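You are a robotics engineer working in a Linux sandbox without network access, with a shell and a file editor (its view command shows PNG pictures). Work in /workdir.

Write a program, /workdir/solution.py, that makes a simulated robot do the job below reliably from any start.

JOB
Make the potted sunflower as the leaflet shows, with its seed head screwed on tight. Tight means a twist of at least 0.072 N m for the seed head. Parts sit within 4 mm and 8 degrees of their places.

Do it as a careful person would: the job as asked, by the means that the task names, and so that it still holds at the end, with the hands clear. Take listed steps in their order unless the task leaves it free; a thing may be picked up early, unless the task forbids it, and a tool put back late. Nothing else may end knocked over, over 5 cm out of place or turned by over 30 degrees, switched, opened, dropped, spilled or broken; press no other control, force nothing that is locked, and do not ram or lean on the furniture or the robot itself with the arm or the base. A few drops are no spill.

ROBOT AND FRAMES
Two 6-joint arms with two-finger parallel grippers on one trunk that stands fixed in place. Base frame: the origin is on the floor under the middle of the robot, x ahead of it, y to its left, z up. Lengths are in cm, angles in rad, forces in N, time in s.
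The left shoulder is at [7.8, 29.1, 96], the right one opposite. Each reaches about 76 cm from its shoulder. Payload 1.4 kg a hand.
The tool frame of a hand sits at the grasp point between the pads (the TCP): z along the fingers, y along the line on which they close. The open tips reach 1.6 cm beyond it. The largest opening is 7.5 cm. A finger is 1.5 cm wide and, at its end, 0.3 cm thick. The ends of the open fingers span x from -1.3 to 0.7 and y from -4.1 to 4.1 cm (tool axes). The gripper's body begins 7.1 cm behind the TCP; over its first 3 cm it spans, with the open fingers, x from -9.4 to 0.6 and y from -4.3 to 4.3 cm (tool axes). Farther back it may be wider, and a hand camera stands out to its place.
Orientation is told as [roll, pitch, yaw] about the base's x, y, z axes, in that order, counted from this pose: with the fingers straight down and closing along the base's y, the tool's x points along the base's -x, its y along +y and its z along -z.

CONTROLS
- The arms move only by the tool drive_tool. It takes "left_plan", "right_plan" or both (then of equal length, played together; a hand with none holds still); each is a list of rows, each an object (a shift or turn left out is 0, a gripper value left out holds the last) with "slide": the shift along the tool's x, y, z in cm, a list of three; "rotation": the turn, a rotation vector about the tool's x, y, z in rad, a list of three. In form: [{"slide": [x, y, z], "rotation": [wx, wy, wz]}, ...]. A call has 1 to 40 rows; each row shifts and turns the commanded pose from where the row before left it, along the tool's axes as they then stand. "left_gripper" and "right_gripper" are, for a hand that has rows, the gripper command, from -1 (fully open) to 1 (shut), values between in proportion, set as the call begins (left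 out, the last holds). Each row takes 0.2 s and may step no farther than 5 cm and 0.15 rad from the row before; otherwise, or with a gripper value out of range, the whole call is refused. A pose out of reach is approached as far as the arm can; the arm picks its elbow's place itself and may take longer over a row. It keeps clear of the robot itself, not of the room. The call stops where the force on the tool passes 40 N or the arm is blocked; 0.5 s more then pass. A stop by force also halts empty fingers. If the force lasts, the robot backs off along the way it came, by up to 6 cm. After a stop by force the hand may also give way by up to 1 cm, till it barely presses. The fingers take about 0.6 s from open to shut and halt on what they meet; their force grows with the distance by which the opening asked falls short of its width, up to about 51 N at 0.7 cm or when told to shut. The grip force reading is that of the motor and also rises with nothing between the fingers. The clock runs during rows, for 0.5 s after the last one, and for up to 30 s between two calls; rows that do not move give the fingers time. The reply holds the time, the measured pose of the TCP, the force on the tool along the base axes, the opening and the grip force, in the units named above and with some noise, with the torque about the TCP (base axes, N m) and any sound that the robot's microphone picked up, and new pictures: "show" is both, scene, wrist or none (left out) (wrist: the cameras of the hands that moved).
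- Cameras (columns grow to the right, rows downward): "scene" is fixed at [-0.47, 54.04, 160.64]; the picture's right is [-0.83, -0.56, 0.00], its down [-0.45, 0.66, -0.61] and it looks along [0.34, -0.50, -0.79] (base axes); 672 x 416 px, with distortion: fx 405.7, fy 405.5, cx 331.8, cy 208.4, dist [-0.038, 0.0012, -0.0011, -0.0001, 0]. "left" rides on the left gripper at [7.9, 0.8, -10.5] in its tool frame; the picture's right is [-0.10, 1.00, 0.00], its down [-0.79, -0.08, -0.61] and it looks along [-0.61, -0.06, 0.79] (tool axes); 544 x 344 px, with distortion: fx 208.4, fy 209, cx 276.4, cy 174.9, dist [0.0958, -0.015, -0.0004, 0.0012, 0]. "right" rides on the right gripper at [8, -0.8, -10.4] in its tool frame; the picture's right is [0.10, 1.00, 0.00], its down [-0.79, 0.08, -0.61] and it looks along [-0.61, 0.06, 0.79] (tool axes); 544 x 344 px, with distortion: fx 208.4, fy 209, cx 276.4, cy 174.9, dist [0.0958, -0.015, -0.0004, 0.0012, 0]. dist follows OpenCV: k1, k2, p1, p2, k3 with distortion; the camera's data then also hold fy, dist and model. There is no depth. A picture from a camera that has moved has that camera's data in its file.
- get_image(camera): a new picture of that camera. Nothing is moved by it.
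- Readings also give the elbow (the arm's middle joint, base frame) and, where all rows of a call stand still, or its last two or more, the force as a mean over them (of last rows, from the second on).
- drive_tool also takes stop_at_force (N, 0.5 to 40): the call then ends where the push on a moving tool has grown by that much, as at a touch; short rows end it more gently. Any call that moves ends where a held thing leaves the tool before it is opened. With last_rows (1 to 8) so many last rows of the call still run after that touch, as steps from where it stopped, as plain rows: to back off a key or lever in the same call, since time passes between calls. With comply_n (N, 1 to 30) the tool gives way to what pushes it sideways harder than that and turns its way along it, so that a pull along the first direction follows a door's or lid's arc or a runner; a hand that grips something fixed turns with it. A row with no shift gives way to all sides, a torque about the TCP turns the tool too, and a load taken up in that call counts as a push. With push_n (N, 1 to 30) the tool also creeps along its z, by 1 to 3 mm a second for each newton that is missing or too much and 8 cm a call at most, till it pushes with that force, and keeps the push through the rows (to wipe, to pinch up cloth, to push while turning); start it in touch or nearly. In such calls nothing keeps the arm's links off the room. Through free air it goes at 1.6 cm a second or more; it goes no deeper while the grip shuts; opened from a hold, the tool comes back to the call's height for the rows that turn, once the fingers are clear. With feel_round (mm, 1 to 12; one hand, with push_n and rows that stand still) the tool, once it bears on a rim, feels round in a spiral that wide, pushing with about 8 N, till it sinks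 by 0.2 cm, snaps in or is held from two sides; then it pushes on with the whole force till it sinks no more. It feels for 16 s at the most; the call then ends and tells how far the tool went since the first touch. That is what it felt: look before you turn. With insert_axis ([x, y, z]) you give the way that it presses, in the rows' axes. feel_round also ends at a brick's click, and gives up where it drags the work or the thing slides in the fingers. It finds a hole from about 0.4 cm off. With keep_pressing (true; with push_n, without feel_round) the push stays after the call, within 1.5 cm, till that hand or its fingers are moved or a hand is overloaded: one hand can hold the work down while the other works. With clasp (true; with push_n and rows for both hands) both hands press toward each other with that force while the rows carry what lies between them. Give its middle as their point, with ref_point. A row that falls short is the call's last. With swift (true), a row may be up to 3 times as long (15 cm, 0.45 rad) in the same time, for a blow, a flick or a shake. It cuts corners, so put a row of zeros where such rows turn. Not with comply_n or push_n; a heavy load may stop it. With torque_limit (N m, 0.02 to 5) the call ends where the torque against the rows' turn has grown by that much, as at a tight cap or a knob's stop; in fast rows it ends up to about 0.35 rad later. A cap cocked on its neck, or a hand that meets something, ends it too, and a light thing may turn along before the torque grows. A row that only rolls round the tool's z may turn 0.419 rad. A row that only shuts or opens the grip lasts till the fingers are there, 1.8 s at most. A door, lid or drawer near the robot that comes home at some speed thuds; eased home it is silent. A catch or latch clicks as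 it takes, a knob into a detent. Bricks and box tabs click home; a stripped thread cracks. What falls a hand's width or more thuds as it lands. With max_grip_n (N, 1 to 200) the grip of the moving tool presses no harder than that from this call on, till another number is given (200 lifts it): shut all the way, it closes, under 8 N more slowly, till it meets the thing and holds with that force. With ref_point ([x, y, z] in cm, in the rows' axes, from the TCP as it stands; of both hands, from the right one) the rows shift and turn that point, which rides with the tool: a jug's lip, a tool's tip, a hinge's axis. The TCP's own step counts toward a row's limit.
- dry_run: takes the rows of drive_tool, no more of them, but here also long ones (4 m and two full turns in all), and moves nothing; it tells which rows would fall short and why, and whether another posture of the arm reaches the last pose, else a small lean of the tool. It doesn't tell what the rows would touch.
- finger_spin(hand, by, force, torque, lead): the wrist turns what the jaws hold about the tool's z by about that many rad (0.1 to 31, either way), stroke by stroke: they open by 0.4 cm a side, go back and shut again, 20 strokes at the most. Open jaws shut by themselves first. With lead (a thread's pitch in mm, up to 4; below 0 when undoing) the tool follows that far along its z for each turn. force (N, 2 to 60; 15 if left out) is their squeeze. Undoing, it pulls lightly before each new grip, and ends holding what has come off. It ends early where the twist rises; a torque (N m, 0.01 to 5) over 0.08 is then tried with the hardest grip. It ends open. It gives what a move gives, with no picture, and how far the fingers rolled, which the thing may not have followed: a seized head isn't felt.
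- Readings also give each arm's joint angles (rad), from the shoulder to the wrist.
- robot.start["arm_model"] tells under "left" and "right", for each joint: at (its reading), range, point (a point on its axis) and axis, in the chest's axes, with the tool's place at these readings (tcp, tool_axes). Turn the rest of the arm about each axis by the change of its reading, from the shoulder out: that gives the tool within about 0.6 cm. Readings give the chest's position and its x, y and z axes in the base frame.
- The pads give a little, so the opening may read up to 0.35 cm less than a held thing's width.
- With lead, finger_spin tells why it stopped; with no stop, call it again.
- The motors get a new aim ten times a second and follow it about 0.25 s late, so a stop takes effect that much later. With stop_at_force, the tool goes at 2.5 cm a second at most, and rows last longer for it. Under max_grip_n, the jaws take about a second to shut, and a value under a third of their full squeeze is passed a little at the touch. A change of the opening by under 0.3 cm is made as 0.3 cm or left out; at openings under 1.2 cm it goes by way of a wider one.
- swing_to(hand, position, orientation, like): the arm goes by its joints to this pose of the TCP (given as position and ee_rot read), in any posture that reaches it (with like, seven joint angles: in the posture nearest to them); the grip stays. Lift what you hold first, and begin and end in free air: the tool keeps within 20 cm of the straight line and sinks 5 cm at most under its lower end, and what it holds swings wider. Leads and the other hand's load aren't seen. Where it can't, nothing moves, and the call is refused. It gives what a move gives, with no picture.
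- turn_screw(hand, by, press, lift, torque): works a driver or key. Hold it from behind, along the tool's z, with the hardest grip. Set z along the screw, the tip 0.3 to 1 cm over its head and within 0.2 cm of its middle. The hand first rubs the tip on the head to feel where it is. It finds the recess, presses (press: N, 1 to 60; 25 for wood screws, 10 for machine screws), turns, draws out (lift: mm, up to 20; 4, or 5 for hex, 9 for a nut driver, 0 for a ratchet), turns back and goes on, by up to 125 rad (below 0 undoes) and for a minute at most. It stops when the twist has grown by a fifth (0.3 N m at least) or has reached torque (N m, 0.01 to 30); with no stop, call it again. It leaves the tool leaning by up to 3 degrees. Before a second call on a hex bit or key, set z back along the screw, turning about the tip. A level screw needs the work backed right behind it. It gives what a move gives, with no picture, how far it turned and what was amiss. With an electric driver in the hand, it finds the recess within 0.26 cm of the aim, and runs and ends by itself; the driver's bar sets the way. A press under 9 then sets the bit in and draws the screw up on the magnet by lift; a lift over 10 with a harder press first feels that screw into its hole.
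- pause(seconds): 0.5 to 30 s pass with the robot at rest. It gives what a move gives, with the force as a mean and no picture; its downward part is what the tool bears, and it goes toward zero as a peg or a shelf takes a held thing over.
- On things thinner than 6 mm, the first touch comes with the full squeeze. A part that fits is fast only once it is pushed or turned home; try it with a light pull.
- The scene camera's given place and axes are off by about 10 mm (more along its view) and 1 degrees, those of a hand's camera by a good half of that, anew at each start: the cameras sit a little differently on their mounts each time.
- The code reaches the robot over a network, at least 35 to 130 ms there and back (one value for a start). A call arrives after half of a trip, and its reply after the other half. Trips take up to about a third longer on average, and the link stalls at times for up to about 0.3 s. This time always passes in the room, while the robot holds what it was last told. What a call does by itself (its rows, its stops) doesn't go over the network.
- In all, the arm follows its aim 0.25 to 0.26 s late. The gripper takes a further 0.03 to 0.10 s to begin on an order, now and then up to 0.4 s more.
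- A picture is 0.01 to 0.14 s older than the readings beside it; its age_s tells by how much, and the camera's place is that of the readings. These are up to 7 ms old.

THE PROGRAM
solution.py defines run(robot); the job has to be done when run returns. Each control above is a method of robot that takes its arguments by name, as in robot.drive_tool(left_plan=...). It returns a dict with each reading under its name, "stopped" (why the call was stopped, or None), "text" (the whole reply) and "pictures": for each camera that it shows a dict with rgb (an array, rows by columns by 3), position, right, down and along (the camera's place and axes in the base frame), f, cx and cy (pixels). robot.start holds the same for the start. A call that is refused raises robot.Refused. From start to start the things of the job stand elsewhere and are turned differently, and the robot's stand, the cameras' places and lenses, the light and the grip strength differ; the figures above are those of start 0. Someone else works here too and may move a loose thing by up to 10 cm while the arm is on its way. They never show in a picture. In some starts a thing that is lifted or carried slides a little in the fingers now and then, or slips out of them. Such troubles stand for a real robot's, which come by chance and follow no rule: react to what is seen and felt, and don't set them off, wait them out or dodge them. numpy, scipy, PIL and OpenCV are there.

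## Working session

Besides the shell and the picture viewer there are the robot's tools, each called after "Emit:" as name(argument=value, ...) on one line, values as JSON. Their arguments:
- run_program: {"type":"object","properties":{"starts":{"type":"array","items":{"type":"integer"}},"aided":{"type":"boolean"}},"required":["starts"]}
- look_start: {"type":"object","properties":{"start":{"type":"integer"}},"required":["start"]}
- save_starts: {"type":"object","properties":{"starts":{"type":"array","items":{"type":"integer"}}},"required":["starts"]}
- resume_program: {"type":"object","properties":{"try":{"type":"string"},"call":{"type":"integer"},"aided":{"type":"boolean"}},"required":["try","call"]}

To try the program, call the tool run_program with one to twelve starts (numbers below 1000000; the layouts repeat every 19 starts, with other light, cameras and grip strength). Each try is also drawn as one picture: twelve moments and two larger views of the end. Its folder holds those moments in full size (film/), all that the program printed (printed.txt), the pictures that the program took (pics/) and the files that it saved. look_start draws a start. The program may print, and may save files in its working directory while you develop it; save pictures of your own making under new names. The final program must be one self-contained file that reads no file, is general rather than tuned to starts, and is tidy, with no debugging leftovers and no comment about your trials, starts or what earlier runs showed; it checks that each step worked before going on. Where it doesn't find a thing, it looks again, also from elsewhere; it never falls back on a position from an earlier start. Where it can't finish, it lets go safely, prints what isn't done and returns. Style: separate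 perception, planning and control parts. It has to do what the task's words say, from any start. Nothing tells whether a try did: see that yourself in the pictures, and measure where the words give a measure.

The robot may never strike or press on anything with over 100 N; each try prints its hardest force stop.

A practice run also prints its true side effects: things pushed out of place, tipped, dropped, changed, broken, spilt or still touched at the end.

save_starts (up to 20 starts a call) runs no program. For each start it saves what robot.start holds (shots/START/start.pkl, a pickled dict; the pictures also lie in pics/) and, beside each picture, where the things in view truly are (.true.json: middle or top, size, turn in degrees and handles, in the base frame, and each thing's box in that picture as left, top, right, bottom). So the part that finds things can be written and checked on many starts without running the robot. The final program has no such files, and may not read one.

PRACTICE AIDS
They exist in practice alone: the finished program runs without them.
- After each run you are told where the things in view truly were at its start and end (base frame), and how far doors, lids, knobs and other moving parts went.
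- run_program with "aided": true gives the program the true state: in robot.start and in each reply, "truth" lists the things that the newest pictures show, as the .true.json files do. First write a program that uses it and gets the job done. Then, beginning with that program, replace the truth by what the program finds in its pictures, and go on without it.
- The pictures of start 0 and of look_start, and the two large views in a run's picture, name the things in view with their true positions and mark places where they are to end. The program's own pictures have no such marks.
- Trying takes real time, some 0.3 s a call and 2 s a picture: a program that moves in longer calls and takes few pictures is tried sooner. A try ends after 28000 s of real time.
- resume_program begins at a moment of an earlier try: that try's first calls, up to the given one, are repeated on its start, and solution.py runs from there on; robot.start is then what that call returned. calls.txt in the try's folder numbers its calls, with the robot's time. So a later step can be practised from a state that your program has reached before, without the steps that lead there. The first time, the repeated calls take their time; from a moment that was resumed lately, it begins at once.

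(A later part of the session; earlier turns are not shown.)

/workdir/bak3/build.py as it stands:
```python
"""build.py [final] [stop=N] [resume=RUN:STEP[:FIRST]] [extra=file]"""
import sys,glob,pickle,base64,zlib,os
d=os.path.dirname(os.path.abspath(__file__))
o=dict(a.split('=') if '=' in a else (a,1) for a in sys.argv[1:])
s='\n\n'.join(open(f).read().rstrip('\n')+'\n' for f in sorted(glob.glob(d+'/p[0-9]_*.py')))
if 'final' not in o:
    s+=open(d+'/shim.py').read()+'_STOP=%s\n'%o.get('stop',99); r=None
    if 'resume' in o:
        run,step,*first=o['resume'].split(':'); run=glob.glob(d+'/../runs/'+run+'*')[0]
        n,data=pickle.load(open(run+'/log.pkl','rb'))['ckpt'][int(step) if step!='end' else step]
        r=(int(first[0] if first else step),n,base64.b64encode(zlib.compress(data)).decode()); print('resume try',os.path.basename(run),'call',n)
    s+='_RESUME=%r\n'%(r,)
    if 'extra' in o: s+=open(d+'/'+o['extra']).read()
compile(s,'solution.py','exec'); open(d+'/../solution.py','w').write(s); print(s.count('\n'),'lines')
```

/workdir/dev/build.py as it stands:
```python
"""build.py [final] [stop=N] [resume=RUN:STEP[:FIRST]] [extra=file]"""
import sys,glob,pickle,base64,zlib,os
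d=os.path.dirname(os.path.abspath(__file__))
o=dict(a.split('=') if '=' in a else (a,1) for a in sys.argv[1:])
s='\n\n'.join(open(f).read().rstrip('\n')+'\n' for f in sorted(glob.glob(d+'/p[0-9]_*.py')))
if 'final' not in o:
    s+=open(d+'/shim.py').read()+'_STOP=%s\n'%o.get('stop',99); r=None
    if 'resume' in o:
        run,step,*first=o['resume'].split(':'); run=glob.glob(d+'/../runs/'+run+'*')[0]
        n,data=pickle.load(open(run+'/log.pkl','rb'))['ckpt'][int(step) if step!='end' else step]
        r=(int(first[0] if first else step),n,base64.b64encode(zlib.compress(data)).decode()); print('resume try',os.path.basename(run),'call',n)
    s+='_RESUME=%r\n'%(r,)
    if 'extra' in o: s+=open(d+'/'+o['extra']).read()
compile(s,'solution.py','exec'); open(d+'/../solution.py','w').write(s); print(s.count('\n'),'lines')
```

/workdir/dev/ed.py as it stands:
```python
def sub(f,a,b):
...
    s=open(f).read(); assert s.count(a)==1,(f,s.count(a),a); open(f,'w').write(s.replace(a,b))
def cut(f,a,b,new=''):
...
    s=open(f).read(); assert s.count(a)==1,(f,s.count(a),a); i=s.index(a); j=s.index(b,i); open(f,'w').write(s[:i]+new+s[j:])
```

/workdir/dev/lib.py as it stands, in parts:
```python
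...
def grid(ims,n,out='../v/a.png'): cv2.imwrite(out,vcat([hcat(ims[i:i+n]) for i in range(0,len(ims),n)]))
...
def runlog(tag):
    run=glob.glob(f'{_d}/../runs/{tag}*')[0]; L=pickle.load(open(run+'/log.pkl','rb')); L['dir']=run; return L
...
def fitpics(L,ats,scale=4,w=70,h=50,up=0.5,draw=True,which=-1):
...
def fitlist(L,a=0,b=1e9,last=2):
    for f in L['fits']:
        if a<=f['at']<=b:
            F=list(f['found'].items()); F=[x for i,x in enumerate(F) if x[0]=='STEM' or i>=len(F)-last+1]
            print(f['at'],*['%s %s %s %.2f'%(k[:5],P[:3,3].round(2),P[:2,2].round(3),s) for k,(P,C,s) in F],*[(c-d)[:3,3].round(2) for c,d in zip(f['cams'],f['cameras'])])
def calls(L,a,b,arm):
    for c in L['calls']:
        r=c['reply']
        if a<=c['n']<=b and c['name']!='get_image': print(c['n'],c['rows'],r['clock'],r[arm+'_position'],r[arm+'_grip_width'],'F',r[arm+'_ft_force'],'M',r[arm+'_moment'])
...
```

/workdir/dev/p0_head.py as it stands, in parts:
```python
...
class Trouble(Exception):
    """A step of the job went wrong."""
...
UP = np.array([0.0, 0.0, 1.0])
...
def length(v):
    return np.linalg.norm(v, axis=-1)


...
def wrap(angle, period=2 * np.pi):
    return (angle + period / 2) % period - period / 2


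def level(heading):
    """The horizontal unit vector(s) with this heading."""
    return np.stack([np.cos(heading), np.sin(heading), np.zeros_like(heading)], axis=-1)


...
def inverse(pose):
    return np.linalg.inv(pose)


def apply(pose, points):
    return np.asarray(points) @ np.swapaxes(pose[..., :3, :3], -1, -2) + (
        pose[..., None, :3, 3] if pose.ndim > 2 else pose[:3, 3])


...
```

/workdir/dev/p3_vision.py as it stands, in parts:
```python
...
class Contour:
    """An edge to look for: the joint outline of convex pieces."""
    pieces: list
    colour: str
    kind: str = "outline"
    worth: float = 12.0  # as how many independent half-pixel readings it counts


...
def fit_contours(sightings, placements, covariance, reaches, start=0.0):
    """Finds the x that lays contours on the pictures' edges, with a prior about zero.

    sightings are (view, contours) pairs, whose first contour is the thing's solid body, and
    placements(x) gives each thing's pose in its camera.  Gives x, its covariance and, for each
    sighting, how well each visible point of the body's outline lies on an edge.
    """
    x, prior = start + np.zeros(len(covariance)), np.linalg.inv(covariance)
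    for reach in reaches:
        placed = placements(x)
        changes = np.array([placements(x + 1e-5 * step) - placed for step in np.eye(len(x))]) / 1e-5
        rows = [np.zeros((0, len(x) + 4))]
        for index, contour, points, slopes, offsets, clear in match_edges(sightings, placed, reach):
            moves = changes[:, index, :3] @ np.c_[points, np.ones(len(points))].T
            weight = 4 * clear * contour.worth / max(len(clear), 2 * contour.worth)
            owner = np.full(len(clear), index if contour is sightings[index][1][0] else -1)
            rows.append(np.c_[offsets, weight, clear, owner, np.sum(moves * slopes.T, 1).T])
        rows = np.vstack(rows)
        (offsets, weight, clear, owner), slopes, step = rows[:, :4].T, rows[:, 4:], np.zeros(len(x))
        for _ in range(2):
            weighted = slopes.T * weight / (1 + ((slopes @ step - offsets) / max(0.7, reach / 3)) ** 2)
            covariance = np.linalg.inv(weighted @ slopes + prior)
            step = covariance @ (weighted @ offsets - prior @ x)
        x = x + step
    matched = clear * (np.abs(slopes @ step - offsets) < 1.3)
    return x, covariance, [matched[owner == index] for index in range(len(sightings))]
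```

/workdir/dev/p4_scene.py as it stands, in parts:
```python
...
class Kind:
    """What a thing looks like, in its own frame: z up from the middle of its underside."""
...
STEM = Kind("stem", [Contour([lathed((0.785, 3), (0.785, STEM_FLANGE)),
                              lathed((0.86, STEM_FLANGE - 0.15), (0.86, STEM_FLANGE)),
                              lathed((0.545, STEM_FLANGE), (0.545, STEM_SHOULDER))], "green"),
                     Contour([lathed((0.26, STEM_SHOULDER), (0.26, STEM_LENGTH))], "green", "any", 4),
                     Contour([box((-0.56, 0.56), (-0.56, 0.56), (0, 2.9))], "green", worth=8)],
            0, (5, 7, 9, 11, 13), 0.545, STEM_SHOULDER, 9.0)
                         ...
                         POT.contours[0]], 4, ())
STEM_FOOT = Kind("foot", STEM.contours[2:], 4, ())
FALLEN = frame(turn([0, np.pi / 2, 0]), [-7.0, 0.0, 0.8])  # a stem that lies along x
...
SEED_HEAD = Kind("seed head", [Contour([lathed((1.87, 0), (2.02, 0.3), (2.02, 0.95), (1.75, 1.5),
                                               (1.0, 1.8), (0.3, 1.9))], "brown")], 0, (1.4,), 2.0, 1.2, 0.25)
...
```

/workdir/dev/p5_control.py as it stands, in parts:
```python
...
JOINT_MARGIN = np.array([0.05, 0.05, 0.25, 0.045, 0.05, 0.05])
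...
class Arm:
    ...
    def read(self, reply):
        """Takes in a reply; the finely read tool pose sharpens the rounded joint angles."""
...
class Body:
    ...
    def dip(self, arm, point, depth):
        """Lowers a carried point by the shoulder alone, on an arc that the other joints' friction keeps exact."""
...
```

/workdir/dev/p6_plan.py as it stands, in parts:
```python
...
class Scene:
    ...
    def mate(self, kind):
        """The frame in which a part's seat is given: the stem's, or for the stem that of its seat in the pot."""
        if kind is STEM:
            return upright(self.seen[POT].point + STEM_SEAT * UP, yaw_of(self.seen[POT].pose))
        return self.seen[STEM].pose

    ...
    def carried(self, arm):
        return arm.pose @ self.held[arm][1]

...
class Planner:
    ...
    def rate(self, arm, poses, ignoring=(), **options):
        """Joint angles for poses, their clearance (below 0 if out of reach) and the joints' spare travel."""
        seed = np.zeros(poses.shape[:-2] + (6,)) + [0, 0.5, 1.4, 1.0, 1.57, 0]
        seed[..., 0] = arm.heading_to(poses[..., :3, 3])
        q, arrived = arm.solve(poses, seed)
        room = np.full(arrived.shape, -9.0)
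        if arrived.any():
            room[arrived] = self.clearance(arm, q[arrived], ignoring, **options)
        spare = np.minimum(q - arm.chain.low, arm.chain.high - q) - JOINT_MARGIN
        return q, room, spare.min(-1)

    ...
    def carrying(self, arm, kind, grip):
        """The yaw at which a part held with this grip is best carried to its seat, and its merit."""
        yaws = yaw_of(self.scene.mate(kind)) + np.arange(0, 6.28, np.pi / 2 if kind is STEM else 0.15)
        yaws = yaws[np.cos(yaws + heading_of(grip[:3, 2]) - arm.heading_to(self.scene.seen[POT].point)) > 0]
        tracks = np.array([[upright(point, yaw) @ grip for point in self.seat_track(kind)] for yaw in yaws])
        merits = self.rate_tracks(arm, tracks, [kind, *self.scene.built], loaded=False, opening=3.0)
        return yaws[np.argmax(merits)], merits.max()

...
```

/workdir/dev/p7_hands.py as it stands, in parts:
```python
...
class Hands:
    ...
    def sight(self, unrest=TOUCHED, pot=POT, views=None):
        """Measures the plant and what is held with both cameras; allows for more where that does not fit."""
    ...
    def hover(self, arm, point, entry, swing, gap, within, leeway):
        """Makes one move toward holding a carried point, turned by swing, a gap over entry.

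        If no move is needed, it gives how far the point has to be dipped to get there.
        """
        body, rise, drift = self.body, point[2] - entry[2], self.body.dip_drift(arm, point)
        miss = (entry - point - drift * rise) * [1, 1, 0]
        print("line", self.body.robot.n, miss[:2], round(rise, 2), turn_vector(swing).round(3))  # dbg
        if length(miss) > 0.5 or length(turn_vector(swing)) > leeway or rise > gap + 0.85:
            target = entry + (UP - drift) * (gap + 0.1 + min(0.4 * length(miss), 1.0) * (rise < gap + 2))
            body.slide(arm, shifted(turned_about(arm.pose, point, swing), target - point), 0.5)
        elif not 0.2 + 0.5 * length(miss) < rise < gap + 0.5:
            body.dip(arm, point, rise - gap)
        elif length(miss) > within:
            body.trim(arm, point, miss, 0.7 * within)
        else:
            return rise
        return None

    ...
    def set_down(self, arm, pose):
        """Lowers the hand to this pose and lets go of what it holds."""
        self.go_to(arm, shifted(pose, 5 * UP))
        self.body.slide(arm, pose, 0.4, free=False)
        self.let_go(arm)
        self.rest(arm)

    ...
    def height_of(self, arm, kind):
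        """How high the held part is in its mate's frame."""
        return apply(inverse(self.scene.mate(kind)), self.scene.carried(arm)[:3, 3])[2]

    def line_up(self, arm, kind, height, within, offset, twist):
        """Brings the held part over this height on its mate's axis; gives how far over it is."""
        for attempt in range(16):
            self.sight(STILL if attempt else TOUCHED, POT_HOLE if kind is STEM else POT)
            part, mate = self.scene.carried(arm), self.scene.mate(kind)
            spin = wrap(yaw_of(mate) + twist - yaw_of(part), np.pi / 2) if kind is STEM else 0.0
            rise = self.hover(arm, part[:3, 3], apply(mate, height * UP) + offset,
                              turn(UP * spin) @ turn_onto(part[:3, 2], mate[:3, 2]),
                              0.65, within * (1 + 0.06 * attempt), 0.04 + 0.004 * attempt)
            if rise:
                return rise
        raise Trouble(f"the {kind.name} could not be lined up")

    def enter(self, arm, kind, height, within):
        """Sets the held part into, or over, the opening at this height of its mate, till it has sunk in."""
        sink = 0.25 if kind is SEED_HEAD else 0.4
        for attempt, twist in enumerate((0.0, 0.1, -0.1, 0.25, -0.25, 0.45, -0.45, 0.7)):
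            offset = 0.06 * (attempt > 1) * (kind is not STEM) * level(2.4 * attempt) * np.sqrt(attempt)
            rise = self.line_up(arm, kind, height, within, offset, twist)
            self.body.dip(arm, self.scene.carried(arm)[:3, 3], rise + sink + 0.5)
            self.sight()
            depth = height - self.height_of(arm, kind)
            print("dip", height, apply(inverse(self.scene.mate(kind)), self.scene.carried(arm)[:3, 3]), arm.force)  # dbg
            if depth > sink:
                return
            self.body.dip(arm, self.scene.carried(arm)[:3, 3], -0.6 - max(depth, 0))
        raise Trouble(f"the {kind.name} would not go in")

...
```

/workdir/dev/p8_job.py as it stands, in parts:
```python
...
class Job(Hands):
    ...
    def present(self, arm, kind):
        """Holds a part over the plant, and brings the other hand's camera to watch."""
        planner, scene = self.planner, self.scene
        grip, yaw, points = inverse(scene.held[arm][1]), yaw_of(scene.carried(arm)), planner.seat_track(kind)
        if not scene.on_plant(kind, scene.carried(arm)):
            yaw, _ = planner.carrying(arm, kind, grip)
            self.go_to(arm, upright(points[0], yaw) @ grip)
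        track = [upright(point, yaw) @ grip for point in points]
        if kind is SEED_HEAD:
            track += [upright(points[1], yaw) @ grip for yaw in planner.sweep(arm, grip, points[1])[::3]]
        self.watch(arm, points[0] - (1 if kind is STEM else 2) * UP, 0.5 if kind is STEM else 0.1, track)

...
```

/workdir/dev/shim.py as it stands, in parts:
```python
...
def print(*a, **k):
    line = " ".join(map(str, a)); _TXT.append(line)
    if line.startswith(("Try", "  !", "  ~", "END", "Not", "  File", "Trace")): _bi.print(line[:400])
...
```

```bash
cd /workdir/dev; cat ed.py; cat > e1.py <<'E'
from ed import *
sub(3,'''    worth: float = 12.0  # as how many independent half-pixel readings it counts''','''    worth: float = 12.0  # as how many independent half-pixel readings it counts; under 10 it is a minor edge''')
sub(3,'''owner = np.full(len(clear), index if contour is sightings[index][1][0] else -1)''','''owner = np.full(len(clear), index if contour.worth >= 10 else -1)''')
sub(3,'''sighting, how well each visible point of the body's outline lies on an edge.''','''sighting, how well each visible point of its major contours lies on an edge.''')
sub(4,'''STEM_FOOT = Kind("foot", STEM.contours[2:], 4, ())''','''STEM_FOOT = Kind("foot", [Contour(STEM.contours[2].pieces, "green")], 4, ())''')
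sub(6,'''        spare = np.minimum(q - arm.chain.low, arm.chain.high - q) - JOINT_MARGIN
        return q, room, spare.min(-1)''','''        spare = (np.minimum(q - arm.chain.low, arm.chain.high - q) - JOINT_MARGIN) * [1, 1, 0.3, 1, 1, 1]
        return q, room, spare.min(-1)''')
sub(7,'''rise > gap + 0.85:
            target = entry + (UP - drift) * (gap + 0.1 + min(0.4 * length(miss), 1.0) * (rise < gap + 2))''','''rise > gap + 1.5:
            target = entry + (UP - drift) * (gap + 0.55 + min(0.3 * length(miss), 0.6) * (rise < gap + 2))''')
sub(7,'''            spin = wrap(''','''            if self.sunk_in(arm, kind, height):
                return None
            spin = wrap(''')
sub(7,'''0.65, within * (1 + 0.06 * attempt), 0.04 + 0.004 * attempt)''','''0.65, within * (1 + 0.06 * attempt), (0.07 if kind is SEED_HEAD else 0.04) + 0.004 * attempt)''')
cut(7,'''    def line_up(''','''        for attempt in range(16):''','''    def sunk_in(self, arm, kind, height):
        """Whether the held part has got into, or over, the opening at this height of its mate."""
        point = apply(inverse(self.scene.mate(kind)), self.scene.carried(arm)[:3, 3])
        return length(point[:2]) < 0.5 and point[2] < height - (0.25 if kind is SEED_HEAD else 0.4)

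    def line_up(self, arm, kind, height, within, offset, twist):
        """Brings the held part over this height on its mate's axis; gives how far over it is, or None if it is in."""
''')
cut(7,'''        sink = 0.25 if kind''','''        raise Trouble(f"the {kind.name} would not go in")''','''        for attempt, twist in enumerate((0.0, 0.1, -0.1, 0.25, -0.25, 0.45, -0.45, 0.7)):
            offset = 0.06 * (attempt > 1) * (kind is not STEM) * level(2.4 * attempt) * np.sqrt(attempt)
            rise = self.line_up(arm, kind, height, within, offset, twist)
            if rise:
                self.body.dip(arm, self.scene.carried(arm)[:3, 3], rise + (0.75 if kind is SEED_HEAD else 0.9))
                self.sight()
            print("dip", height, apply(inverse(self.scene.mate(kind)), self.scene.carried(arm)[:3, 3]), arm.force)  # dbg
            if self.sunk_in(arm, kind, height):
                return
            self.body.dip(arm, self.scene.carried(arm)[:3, 3], min(self.height_of(arm, kind) - height, 0) - 0.6)
''')
sub(8,'''            yaw, _ = planner.carrying(arm, kind, grip)
''','''            yaw, merit = planner.carrying(arm, kind, grip)
            if not np.isfinite(merit):
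                self.set_down(arm, self.taken_at[arm])
                raise Trouble(f"the {kind.name} could not be carried to its seat as it was held")
''')
E
python3 e1.py && sed -n '/def sunk_in/,/def swing/p' p7_hands.py && python3 build.py
```

```text
def sub(f,a,b):
    f={'0':'p0_head.py','2':'p2_shapes.py','3':'p3_vision.py','4':'p4_scene.py','5':'p5_control.py','6':'p6_plan.py','7':'p7_hands.py','8':'p8_job.py'}.get(str(f),f)
    s=open(f).read(); assert s.count(a)==1,(f,s.count(a),a); open(f,'w').write(s.replace(a,b))
def cut(f,a,b,new=''):
    f={'0':'p0_head.py','2':'p2_shapes.py','3':'p3_vision.py','4':'p4_scene.py','5':'p5_control.py','6':'p6_plan.py','7':'p7_hands.py','8':'p8_job.py'}.get(str(f),f)
    s=open(f).read(); assert s.count(a)==1,(f,s.count(a),a); i=s.index(a); j=s.index(b,i); open(f,'w').write(s[:i]+new+s[j:])
    def sunk_in(self, arm, kind, height):
        """Whether the held part has got into, or over, the opening at this height of its mate."""
        point = apply(inverse(self.scene.mate(kind)), self.scene.carried(arm)[:3, 3])
        return length(point[:2]) < 0.5 and point[2] < height - (0.25 if kind is SEED_HEAD else 0.4)

    def line_up(self, arm, kind, height, within, offset, twist):
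        """Brings the held part over this height on its mate's axis; gives how far over it is, or None if it is in."""
        for attempt in range(16):
            self.sight(STILL if attempt else TOUCHED, POT_HOLE if kind is STEM else POT)
            part, mate = self.scene.carried(arm), self.scene.mate(kind)
            if self.sunk_in(arm, kind, height):
                return None
            spin = wrap(yaw_of(mate) + twist - yaw_of(part), np.pi / 2) if kind is STEM else 0.0
            rise = self.hover(arm, part[:3, 3], apply(mate, height * UP) + offset,
                              turn(UP * spin) @ turn_onto(part[:3, 2], mate[:3, 2]),
                              0.65, within * (1 + 0.06 * attempt), (0.07 if kind is SEED_HEAD else 0.04) + 0.004 * attempt)
            if rise:
                return rise
        raise Trouble(f"the {kind.name} could not be lined up")

    def enter(self, arm, kind, height, within):
        """Sets the held part into, or over, the opening at this height of its mate, till it has sunk in."""
        for attempt, twist in enumerate((0.0, 0.1, -0.1, 0.25, -0.25, 0.45, -0.45, 0.7)):
            offset = 0.06 * (attempt > 1) * (kind is not STEM) * level(2.4 * attempt) * np.sqrt(attempt)
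            rise = self.line_up(arm, kind, height, within, offset, twist)
            if rise:
                self.body.dip(arm, self.scene.carried(arm)[:3, 3], rise + (0.75 if kind is SEED_HEAD else 0.9))
                self.sight()
            print("dip", height, apply(inverse(self.scene.mate(kind)), self.scene.carried(arm)[:3, 3]), arm.force)  # dbg
            if self.sunk_in(arm, kind, height):
                return
            self.body.dip(arm, self.scene.carried(arm)[:3, 3], min(self.height_of(arm, kind) - height, 0) - 0.6)
        raise Trouble(f"the {kind.name} would not go in")

    def swing(self, arm, grip, centre, start, end, free=False):
2004 lines
```

Emit:
run_program(starts=[0,1,2,3], aided=true)

```text
start 0: the program ran to its end; ended at 982 s after 657 calls; force stops 0; side effects: none; picture: runs/026_start0/film.png
truly, at the start (base frame, cm): plaster-filled flower pot middle [53.8, 5.6, 79.4], turned 78.0 degrees; sunflower stem middle [49.2, -27.7, 85.6], turned -81.0 degrees; leaf pair middle [41.5, -31.4, 76.9], turned -75.0 degrees; calyx middle [46.3, 27.9, 76.4], turned -73.0 degrees; large petal ring middle [33.9, 37.6, 76.6], turned 8.0 degrees; small petal ring middle [42.6, -14.9, 76.6], turned 26.0 degrees; seed head middle [33.6, 19.8, 76.7], turned 76.0 degrees; petal board middle [40.9, 30.8, 75.7], turned -92.0 degrees; stem board middle [43.3, -19.5, 76.7], turned -81.0 degrees; glue gun plug middle [30.8, -50.0, 60.0], turned -90.0 degrees
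truly, at the end (base frame, cm): plaster-filled flower pot middle [39.7, 1.6, 79.4], turned 80.0 degrees; sunflower stem middle [39.7, 1.6, 90.4], turned -13.0 degrees; leaf pair middle [39.7, 1.7, 90.2], turned -27.0 degrees; calyx middle [39.7, 1.6, 95.7], turned -107.0 degrees; large petal ring middle [39.7, 1.6, 97.1], turned -55.0 degrees; small petal ring middle [39.7, 1.7, 98.6], turned 49.0 degrees; seed head middle [39.7, 1.6, 100.5], turned 7.0 degrees; petal board middle [40.9, 30.8, 75.7], turned -92.0 degrees; stem board middle [43.3, -19.5, 76.7], turned -81.0 degrees; green floral tape roll middle [61.0, 44.5, 75.6], turned -90.0 degrees
Trying again: the stem would not go in.
Trying again: the left arm has no room where it is needed.
Trying again: the left arm has no room where it is needed.
Trying again: the left arm has no room where it is needed.
Trying again: the left arm has no room where it is needed.
Trying again: the left arm has no room where it is needed.
Trying again: the left arm has no room where it is needed.
END <run_path>.Trouble: it kept going wrong with the seed head ['olution.py", line 1994, in run', 'on.py", line 1913, in <lambda>', 'ion.py", line 1909, in persist']
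END ['step 6 done: call 576 clock [762.2] cpu 5'] []

start 1: the program ran to its end; ended at 633 s after 297 calls; force stops 0; side effects: none; picture: runs/026_start1/film.png
truly, at the start (base frame, cm): plaster-filled flower pot middle [55.5, 7.5, 79.4], turned 14.0 degrees; sunflower stem middle [54.0, -25.0, 85.6], turned -87.0 degrees; leaf pair middle [39.2, -27.2, 76.7], turned -59.0 degrees; calyx middle [37.2, 34.0, 76.2], turned 30.0 degrees; large petal ring middle [50.3, 32.1, 76.7], turned 103.0 degrees; small petal ring middle [53.9, -18.3, 76.6], turned 0.0 degrees; seed head middle [37.2, 18.7, 76.6], turned -43.0 degrees; glue gun plug middle [35.8, -50.0, 60.0], turned -90.0 degrees; petal board middle [47.2, 30.5, 75.7], turned -90.0 degrees; stem board middle [49.1, -16.3, 76.7], turned -87.0 degrees
truly, at the end (base frame, cm): plaster-filled flower pot middle [43.6, 4.8, 79.4], turned 12.0 degrees; sunflower stem middle [43.7, 4.8, 90.4], turned -77.0 degrees; leaf pair middle [43.7, 4.8, 90.2], turned 20.0 degrees; calyx middle [37.2, 34.0, 76.2], turned 30.0 degrees; large petal ring middle [50.3, 32.1, 76.7], turned 103.0 degrees; small petal ring middle [53.9, -18.3, 76.6], turned 0.0 degrees; seed head middle [37.2, 18.7, 76.6], turned -43.0 degrees; petal board middle [47.2, 30.5, 75.7], turned -90.0 degrees; green floral tape roll middle [66.0, 44.5, 75.6], turned -90.0 degrees; spare glue stick middle [62.5, 57.0, 75.3], turned -86.0 degrees; stem board middle [49.1, -16.3, 76.7], turned -87.0 degrees; pliers middle [69.8, 54.8, 75.8], turned -80.0 degrees
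truly, parts that move: desk lamp switch slides from 0 (shut) to 2 (open) mm: -0 at the start, -0 to -0 on the way, -0 at the end
Trying again: the leaf pair could not be carried to its seat as it was held.
Trying again: the fingers did not close on the calyx.
Trying again: the calyx is not where it was.
Trying again: a pose is out of the left arm's reach.
Trying again: a pose is out of the left arm's reach.
Trying again: the calyx is not where it was.
Trying again: a pose is out of the left arm's reach.
END <run_path>.Trouble: it kept going wrong with the calyx ['olution.py", line 1994, in run', 'on.py", line 1912, in <lambda>', 'ion.py", line 1909, in persist']
END ['step 2 done: call 175 clock [314.3] cpu 6'] []

start 2: the program ran to its end; ended at 798 s after 486 calls; force stops 0; side effects: none; picture: runs/026_start2/film.png
truly, at the start (base frame, cm): plaster-filled flower pot middle [42.7, -10.3, 79.4], turned -105.0 degrees; sunflower stem middle [37.7, -43.9, 85.6], turned -102.0 degrees; leaf pair middle [27.6, -27.8, 76.9], turned 61.0 degrees; calyx middle [37.1, 10.6, 76.4], turned -87.0 degrees; large petal ring middle [34.5, 30.5, 76.6], turned -123.0 degrees; small petal ring middle [42.2, -36.3, 76.6], turned 1.0 degrees; seed head middle [27.9, 3.7, 76.4], turned -139.0 degrees; petal board middle [32.2, 18.9, 75.7], turned -87.0 degrees; stem board middle [35.1, -34.2, 76.7], turned -102.0 degrees; sunflower leaflet middle [63.3, -9.9, 87.0], turned -86.0 degrees; green floral tape roll middle [51.0, 29.5, 75.6], turned -90.0 degrees
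truly, at the end (base frame, cm): plaster-filled flower pot middle [34.2, -6.3, 79.4], turned -111.0 degrees; sunflower stem middle [34.2, -6.3, 90.4], turned -22.0 degrees; leaf pair middle [34.1, -6.3, 90.2], turned 27.0 degrees; calyx middle [34.2, -6.3, 95.7], turned -120.0 degrees; large petal ring middle [34.1, -6.3, 97.1], turned 168.0 degrees; small petal ring middle [34.1, -6.3, 98.6], turned 38.0 degrees; seed head middle [34.2, -6.3, 100.2], turned -178.0 degrees; stem board middle [35.1, -34.2, 76.7], turned -102.0 degrees; petal board middle [32.2, 18.9, 75.7], turned -87.0 degrees; spare glue stick middle [47.5, 42.0, 75.3], turned -86.0 degrees; green floral tape roll middle [51.0, 29.5, 75.6], turned -90.0 degrees; pliers middle [54.8, 39.8, 75.8], turned -80.0 degrees
truly, parts that move: desk lamp switch slides from 0 (shut) to 2 (open) mm: -0 at the start, -0 to -0 on the way, -0 at the end
END ['step 7 done: call 486 clock [797.8] cpu 12'] ['tight 10 [0.1  0.24] 0.03 0.04943847298681092']

start 3: the program ran to its end; ended at 763 s after 448 calls; force stops 0; side effects: none; picture: runs/026_start3/film.png
truly, at the start (base frame, cm): plaster-filled flower pot middle [50.0, -3.7, 79.4], turned 121.0 degrees; sunflower stem middle [48.1, -41.5, 85.6], turned -100.0 degrees; leaf pair middle [38.6, -22.7, 76.9], turned -123.0 degrees; calyx middle [48.7, 16.0, 76.4], turned -82.0 degrees; large petal ring middle [35.3, 31.3, 76.6], turned -159.0 degrees; small petal ring middle [52.9, -28.2, 76.6], turned 168.0 degrees; seed head middle [35.2, 17.4, 76.7], turned 108.0 degrees; stem board middle [45.3, -31.8, 76.7], turned -100.0 degrees; petal board middle [43.1, 23.8, 75.7], turned -82.0 degrees; spare glue stick middle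 [57.5, 47.0, 75.3], turned -86.0 degrees; glue gun plug middle [30.8, -60.0, 60.0], turned -90.0 degrees
truly, at the end (base frame, cm): plaster-filled flower pot middle [40.9, -0.6, 79.4], turned 122.0 degrees; sunflower stem middle [40.9, -0.6, 90.4], turned -63.0 degrees; leaf pair middle [40.9, -0.6, 90.2], turned -106.0 degrees; calyx middle [40.9, -0.7, 95.7], turned -109.0 degrees; large petal ring middle [41.0, -0.6, 97.1], turned 150.0 degrees; small petal ring middle [40.9, -0.6, 98.6], turned -165.0 degrees; seed head middle [40.9, -0.6, 100.5], turned 38.0 degrees; petal board middle [43.2, 23.8, 75.7], turned -82.0 degrees; stem board middle [45.3, -31.8, 76.7], turned -100.0 degrees; green floral tape roll middle [61.0, 34.5, 75.6], turned -90.0 degrees
Trying again: the right arm has no room where it is needed.
Trying again: the right arm has no room where it is needed.
Trying again: the right arm has no room where it is needed.
Trying again: the right arm has no room where it is needed.
Trying again: the right arm has no room where it is needed.
Trying again: the right arm has no room where it is needed.
END <run_path>.Trouble: it kept going wrong with the seed head ['olution.py", line 1994, in run', 'on.py", line 1913, in <lambda>', 'ion.py", line 1909, in persist']
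END ['step 6 done: call 356 clock [529.0] cpu 6'] []
```

```bash
cd /workdir/runs; sed -n '/step 6/,$p' 026_start2/out.txt | cut -c1-150; sed -n '/step 6/,$p' 026_start0/out.txt | cut -c1-150 | head -8;  sed -n '1,/step 1/p' 026_start0/out.txt | cut -c1-190 | grep -v "^line"; sed -n '/step 1/,/Traceback/p' 026_start1/out.txt | cut -c1-150
```

```text
step 6 done: call 357 clock [563.3] cpu 7
stroke 0 3 [ 0.   -0.1   0.12] [-0.01  0.03  0.02  0.03] 3.9 0.3
stroke 1 0 [-0.07 -0.11  0.04] [0.02 0.02 0.02 0.03] 3.93 0.31
stroke 2 0 [-0.04 -0.01 -0.01] [0.05 0.04 0.01 0.06] 3.93 0.24
stroke 3 0 [-0.01 -0.07  0.09] [0.02 0.01 0.04 0.06] 3.87 0.2
stroke 4 0 [-0.12 -0.02 -0.07] [ 0.05 -0.01  0.05  0.01] 3.96 0.19
stroke 5 0 [-0.05  0.06  0.  ] [0.02 0.03 0.02 0.02] 3.87 0.19
stroke 6 0 [-0.08  0.04  0.08] [0.06 0.05 0.07 0.03] 3.96 0.14
stroke 7 0 [ 0.03 -0.03 -0.05] [0.02 0.02 0.01 0.03] 3.93 0.07
stroke 8 0 [-0.11  0.02  0.07] [0.03 0.05 0.01 0.01] 3.9 0.09
stroke 9 0 [-0.08  0.09 -0.09] [0.01 0.08 0.03 0.03] 3.96 0.01
tight 10 [0.1  0.24] 0.03 0.04943847298681092
step 7 done: call 486 clock [797.8] cpu 12
step 6 done: call 576 clock [762.2] cpu 5
Trying again: the left arm has no room where it is needed.
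Trying again: the left arm has no room where it is needed.
Trying again: the left arm has no room where it is needed.
Trying again: the left arm has no room where it is needed.
Trying again: the left arm has no room where it is needed.
Trying again: the left arm has no room where it is needed.
Traceback (most recent call last):
step 0 done: call 16 clock [18.2] cpu 9
pinch [(array([ 3.7,  7.7, -0.8]), array([42.75,  6.01, 78.22])), (array([ 5.2, -6.6,  0. ]), array([42.67, -3.26, 78.19]))]
pull to [39.33  1.42 75.  ]
take stem right 0.8
  pick 2 [ 0.05  0.12 -0.14] [-2.3 -0.5 -0.6]
  corner [-0.06 -0.    8.92] 0.98
foot [np.float64(0.8), np.float64(0.55), np.float64(0.55), np.float64(0.73), np.float64(0.63), np.float64(0.78)] [np.float64(-0.17), np.float64(0.31), np.float64(0.56), np.float64(0.7), np.f
dip 2.500000000000001 [-0.04  0.01  2.12] [-1.1 -1.  -0.1]
dip 2.500000000000001 [0.09 0.06 2.48] [-2.9 -3.2  4.8]
dip 2.500000000000001 [0.03 0.04 2.22] [-0.9 -1.3  1.5]
dip 2.500000000000001 [-0.02 -0.08  2.45] [-3.2 -3.9  4.8]
dip 2.500000000000001 [ 0.04 -0.02  2.54] [-4.1 -3.8  5.5]
dip 2.500000000000001 [-0.03 -0.08  2.5 ] [-3.5 -2.6  5.6]
dip 2.500000000000001 [-0.14  0.09  2.41] [-2.3 -3.   5.1]
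dip 2.500000000000001 [-0.01 -0.11  2.51] [-1.6 -3.4  4.7]
Trying again: the stem would not go in.
foot [np.float64(0.77), np.float64(0.56), np.float64(0.56), np.float64(0.7), np.float64(0.62), np.float64(0.77)] [np.float64(-0.16), np.float64(0.31), np.float64(0.54), np.float64(0.69), np.
dip 2.500000000000001 [-0.05  0.05  1.91] [-1.5  0.1 -0.1]
stem 0.0 [-0.04 -0.08  0.38] [0.01 0.02] [ 1.6  0.4 -0.5]
check stem 0.15 0.022
step 1 done: call 294 clock [368.1] cpu 18
step 1 done: call 72 clock [149.6] cpu 4
take leaf pair right 0.6
line 75 [2.3  0.27] 4.24 [-0.01  0.01  0.01]
line 77 [-0.13 -0.03] 1.62 [ 0.01 -0.   -0.01]
line 79 [-0.14 -0.02] 0.94 [ 0.01 -0.02  0.  ]
line 82 [-0.19 -0.04] 0.28 [-0.    0.08  0.01]
line 84 [-0.39 -0.11] 1.46 [-0.01  0.01  0.04]
line 86 [-0.32 -0.08] 0.99 [-0.   -0.    0.05]
line 90 [-0.18  0.04] 0.74 [ 0.   -0.02  0.06]
line 94 [-0.1  -0.02] 0.67 [ 0.   -0.03  0.05]
  pick 8 [-0.12 -0.28  0.27] [-1.2 -0.2  2.8]
  corner [-0.47  0.04  0.82] 2.08
Trying again: the leaf pair could not be carried to its seat as it was held.
take leaf pair right 0.7
line 124 [2.47 0.02] 4.19 [-0.01 -0.04  0.01]
line 126 [ 0.07 -0.01] 1.29 [0.02 0.01 0.  ]
line 128 [0.25 0.02] -0.16 [ 0.04 -0.05 -0.01]
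line 130 [ 0.06 -0.01] 1.15 [0.02 0.   0.  ]
  pick 4 [0.02 0.18 0.02] [-0.2  0.4  1.2]
  corner [0.24 0.02 0.79] 2.0
line 139 [-0.77 -0.5 ] 2.24 [ 0.   -0.02 -0.  ]
line 142 [-0.12  0.23] 1.08 [ 0.01 -0.01 -0.  ]
line 146 [ 0.25 -0.03] 0.72 [ 0.   -0.03 -0.  ]
line 149 [ 0.1  -0.09] 0.74 [-0.   -0.02 -0.  ]
dip 19.6 [ 0.13  0.01 19.07] [-0.2  0.1  0.1]
line 156 [-0.05 -0.05] 0.46 [-0.01 -0.01 -0.  ]
line 162 [-0.02 -0.01] 0.46 [-0.02 -0.01 -0.  ]
dip 14.5 [-0.02 -0.02 13.83] [-1.   0.1  0.9]
check leaf pair 0.26 0.016
step 2 done: call 175 clock [314.3] cpu 6
take calyx left 0.5
line 178 [ 2.51 -0.21] 4.1 [ 0.01 -0.04  0.01]
line 180 [0.23 0.09] 1.33 [ 0.   -0.02 -0.01]
line 182 [ 0.11 -0.03] 1.56 [-0.01 -0.02 -0.02]
line 184 [ 0.13 -0.02] 0.9 [-0.01 -0.04 -0.02]
  pick 4 [0.09 0.14 0.05] [-0.9 -0.5  1.5]
Trying again: the fingers did not close on the calyx.
take calyx left 0.7
Trying again: the calyx is not where it was.
take calyx left 0.5
line 234 [2.22 0.17] 3.8 [ 0.01 -0.15 -0.1 ]
Trying again: a pose is out of the left arm's reach.
take calyx left 0.5
line 253 [2.01 0.02] 3.94 [-0.01 -0.1  -0.05]
Trying again: a pose is out of the left arm's reach.
take calyx left 0.7
Trying again: the calyx is not where it was.
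take calyx left 0.5
line 297 [2.   0.05] 4.2 [-0.05 -0.11 -0.07]
Trying again: a pose is out of the left arm's reach.
Traceback (most recent call last):
```

View /workdir/runs/026_start2/film.png

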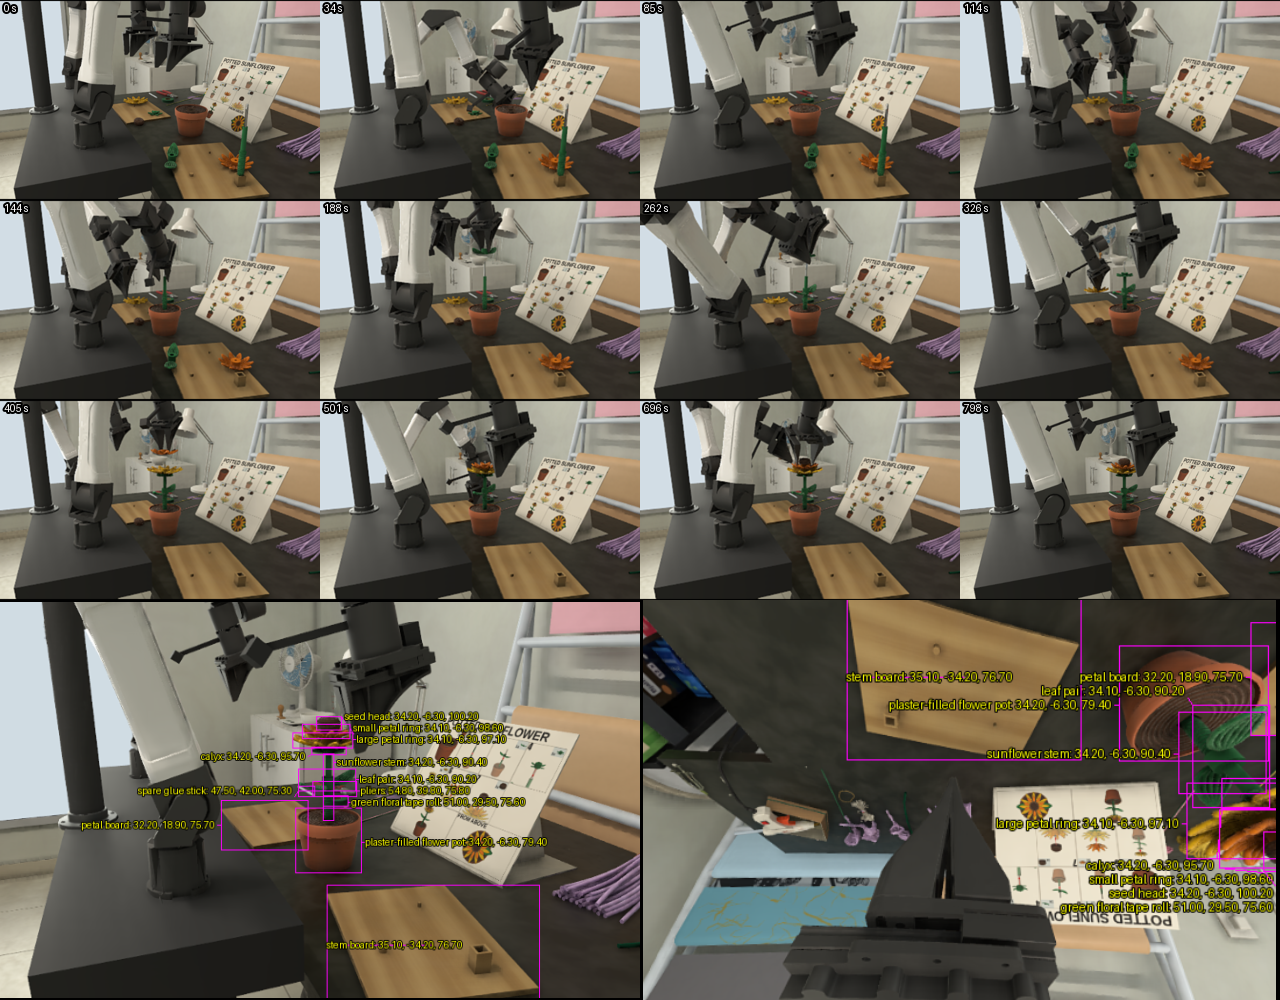

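```bash
cd /workdir/dev; cat > t.py <<'E'
from lib import *
L=runlog('026_start0')
n0=[int(l.split()[1]) for l in open(L['dir']+'/out.txt') if l.startswith('line')]
print(open(L['dir']+'/out.txt').read().split('foot')[1][150:900])
calls(L,52,66,'right'); fitlist(L,54,66)
L=runlog('026_start1')
fitlist(L,176,300)
ims=fitpics(L,(178,184,186,209,234),scale=3,w=70,h=50)
grid(ims[:9],3)
E
python3 t.py | cut -c1-150 | awk 'NR<60'
```

```text
float64(0.56), np.float64(0.7), np.float64(1.02), np.float64(1.37)]
line 47 [0.56 0.76] 2.59 [ 0.01 -0.04  0.01]
line 50 [-0.14 -0.02] 1.7 [-0.01 -0.    0.  ]
line 53 [-0.14 -0.01] 0.79 [ 0.01 -0.02  0.01]
line 61 [ 0.05 -0.07] 0.78 [ 0.01 -0.02  0.01]
dip 2.500000000000001 [-0.04  0.01  2.12] [-1.1 -1.  -0.1]
line 68 [-0.05  0.  ] 0.37 [ 0.01 -0.04  0.12]
line 71 [-0.17 -0.16] 0.94 [ 0. -0.  0.]
line 79 [-0.23  0.01] 0.86 [ 0.01 -0.    0.  ]
line 89 [-0.01  0.05] 0.77 [ 0.01 -0.01  0.  ]
dip 2.500000000000001 [0.09 0.06 2.48] [-2.9 -3.2  4.8]
line 97 [-0.11 -0.04] 0.41 [ 0.   -0.02 -0.19]
line 100 [-0.07 -0.57] 1.44 [-0.01  0.01 -0.01]
line 103 [ 0.06 -0.3 ] 1.39 [-0.01  0.01 -0.  ]
line 106 [ 0.07 -0.28] 0.85 [ 0.01 -0.   -0.01]
line 110 
54 3 120.1 [40.58, 0.43, 92.47] 0.98 F [0.0, -0.5, -0.3] M [0.02, 0.02, 0.0]
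55 3 121.3 [40.62, 0.41, 92.48] 0.98 F [-0.8, -0.3, -0.8] M [-0.01, 0.01, 0.02]
56 3 122.6 [40.6, 0.43, 92.49] 0.98 F [0.0, 0.5, 0.1] M [0.0, -0.02, -0.02]
57 3 123.8 [40.57, 0.45, 92.49] 0.98 F [-1.0, 0.3, 0.2] M [0.02, 0.0, 0.0]
58 3 125.1 [40.52, 0.51, 92.5] 0.98 F [-1.1, -0.1, 0.0] M [0.01, -0.02, -0.04]
59 3 126.3 [40.43, 0.47, 92.46] 0.98 F [0.3, 0.7, -0.8] M [0.01, 0.0, -0.01]
62 7 128.8 [40.49, 0.42, 90.97] 0.98 F [-1.1, -1.0, -0.1] M [-0.01, 0.01, -0.05]
65 5 130.8 [40.5, 0.47, 91.3] 0.98 F [-0.2, 0.2, -1.2] M [-0.03, 0.03, 0.01]
66 2 131.9 [40.57, 0.42, 92.06] 0.98 F [0.1, 0.0, -1.0] M [0.0, -0.02, -0.01]
61 STEM [40.    1.65 83.88] [0.022 0.005] 0.75 [-0.02  0.01  0.03] [-0.    0.02 -0.04]
64 STEM [39.85  1.47 82.72] [0.053 0.015] 0.77 [ 0.05 -0.06  0.07] [ 0.16  0.11 -0.13]
178 CALYX [36.62 33.99 75.41] [-0.345 -0.008] 0.84 [0. 0. 0.]
180 CALYX [36.65 33.98 75.39] [-0.359 -0.008] 0.74 [-0.  0.  0.]
182 CALYX [36.69 33.96 75.4 ] [-0.37   0.003] 0.75 [-0.  0. -0.]
184 CALYX [36.63 34.14 75.43] [-0.365  0.   ] 0.73 [ 0. -0. -0.]
186 CALYX [36.73 34.17 75.47] [-0.367  0.002] 0.75 [-0. -0. -0.]
198 POT [43.84  5.23 74.98] [-0.007  0.007] 0.81 [-0. -0. -0.] [0.1  0.06 0.07] [0.05 0.   0.02]
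198 POT [52.46  7.23 75.  ] [0.001 0.   ] 0.03 [-0. -0. -0.] [-0.01  0.   -0.  ] [0. 0. 0.]
198 CALYX [36.73 33.85 75.65] [-0.087  0.053] 0.39 [0. 0. 0.] [0. 0. 0.] [-0.04 -0.03 -0.01]
198 CALYX [52.17 -0.41 75.96] [-0.098  0.172] 0.07 [0. 0. 0.] [-0.   -0.   -0.01] [0. 0. 0.]
198 CALYX [60.73 -4.82 75.56] [-0.031 -0.256] 0.07 [0. 0. 0.] [0.02 0.   0.01] [0. 0. 0.]
204 STEM [43.78  5.26 80.59] [-0.01   0.002] 0.78 LEAVE [43.72  5.28 89.28] [-0.008 -0.006] 0.85 [ 0.2  -0.34  0.5 ] [0.12 0.16 0.4 ]
204 STEM [43.81  5.27 80.61] [-0.007  0.001] 0.58 CALYX [43.71  5.27 93.79] [ 0.035 -0.015] 0.03 [0.   0.03 0.01] [ 0.03  0.18 -0.31]
204 STEM [43.78  5.27 80.6 ] [-0.009  0.002] 0.76 CALYX [43.57  5.32 96.28] [-0.013  0.001] 0.01 [-0.01 -0.05  0.06] [-0.03 -0.03  0.04]
204 STEM [43.8   5.26 80.6 ] [-0.01   0.002] 0.77 CALYX [43.58  5.32 97.49] [-0.01   0.002] 0.00 [ 0.   -0.08  0.06] [-0.01  0.06 -0.01]
204 STEM [43.78  5.27 80.6 ] [-0.011 -0.003] 0.77 CALYX [43.53  5.25 98.69] [-0.011 -0.003] 0.00 [-0.   -0.08  0.06] [-0.05 -0.02 -0.01]
204 STEM [43.77  5.26 80.6 ] [-0.01  -0.003] 0.77 CALYX [43.52  5.25 99.89] [-0.01  -0.003] 0.00 [-0.01 -0.08  0.09] [-0.03  0.01 -0.01]
204 STEM [43.79  5.29 80.61] [-0.005 -0.003] 0.63 CALYX [43.83  5.3  93.85] [0.049 0.025] 0.04 [ 0.08 -0.09 -0.13] [ 0.02 -0.04 -0.14]
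204 STEM [43.79  5.27 80.61] [-0.007  0.003] 0.78 CALYX [43.68  5.35 95.68] [ 0.006 -0.014] 0.06 [ 0.09 -0.08 -0.09] [ 0.02  0.11 -0.15]
204 STEM [43.79  5.26 80.6 ] [-0.009  0.002] 0.76 CALYX [43.58  5.33 97.49] [-0.009  0.002] 0.00 [-0.02 -0.06  0.05] [-0.02 -0.02  0.04]
204 STEM [43.78  5.27 80.6 ] [-0.012 -0.003] 0.77 CALYX [43.52  5.26 98.69] [-0.012 -0.003] 0.00 [-0.02 -0.06  0.07] [-0.04 -0.02 -0.01]
204 STEM [43.77  5.27 80.6 ] [-0.01  -0.003] 0.78 CALYX [43.53  5.24 99.89] [-0.01  -0.003] 0.00 [-0.01 -0.08  0.08] [-0.04  0.   -0.02]
206 CALYX [36.73 33.85 75.65] [-0.087  0.053] 0.39 [0. 0. 0.] [0. 0. 0.] [-0.04 -0.03 -0.01]
206 CALYX [52.17 -0.41 75.96] [-0.098  0.172] 0.07 [0. 0. 0.] [-0.   -0.   -0.01] [0. 0. 0.]
206 CALYX [60.73 -4.82 75.56] [-0.031 -0.256] 0.07 [0. 0. 0.] [0.02 0.   0.01] [0. 0. 0.]
210 CALYX [36.73 33.85 75.65] [-0.087  0.053] 0.39 [0. 0. 0.] [0. 0. 0.] [-0.04 -0.03 -0.01] [0. 0. 0.]
210 CALYX [63.84 42.8  75.59] [0.08  0.089] 0.55 [ 0. -0. -0.] [-0.02  0.04  0.01] [0. 0. 0.] [0. 0. 0.]
210 CALYX [67.7  47.24 74.74] [-0.037  0.051] 0.47 [-0. -0. -0.] [0.1  0.12 0.18] [0. 0. 0.] [0. 0. 0.]
210 CALYX [56.52 -5.59 76.22] [-0.299  0.252] 0.05 [0. 0. 0.] [-0.    0.01 -0.02] [0. 0. 0.] [0. 0. 0.]
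215 CALYX [63.55 42.75 75.76] [-0.126  0.041] 0.06 [ 0.  0. -0.]
223 POT [43.81  5.26 74.98] [-0.007  0.007] 0.84 [-0. -0. -0.] [0.08 0.06 0.06] [0.09 0.02 0.03]
223 POT [52.43  7.31 75.01] [ 0.001 -0.   ] 0.06 [-0. -0.  0.] [-0.02  0.   -0.01] [0. 0. 0.]
223 CALYX [37.12 34.54 75.35] [-0.227 -0.008] 0.69 [-0.  0.  0.] [0. 0. 0.] [ 0.04 -0.06 -0.  ]
```

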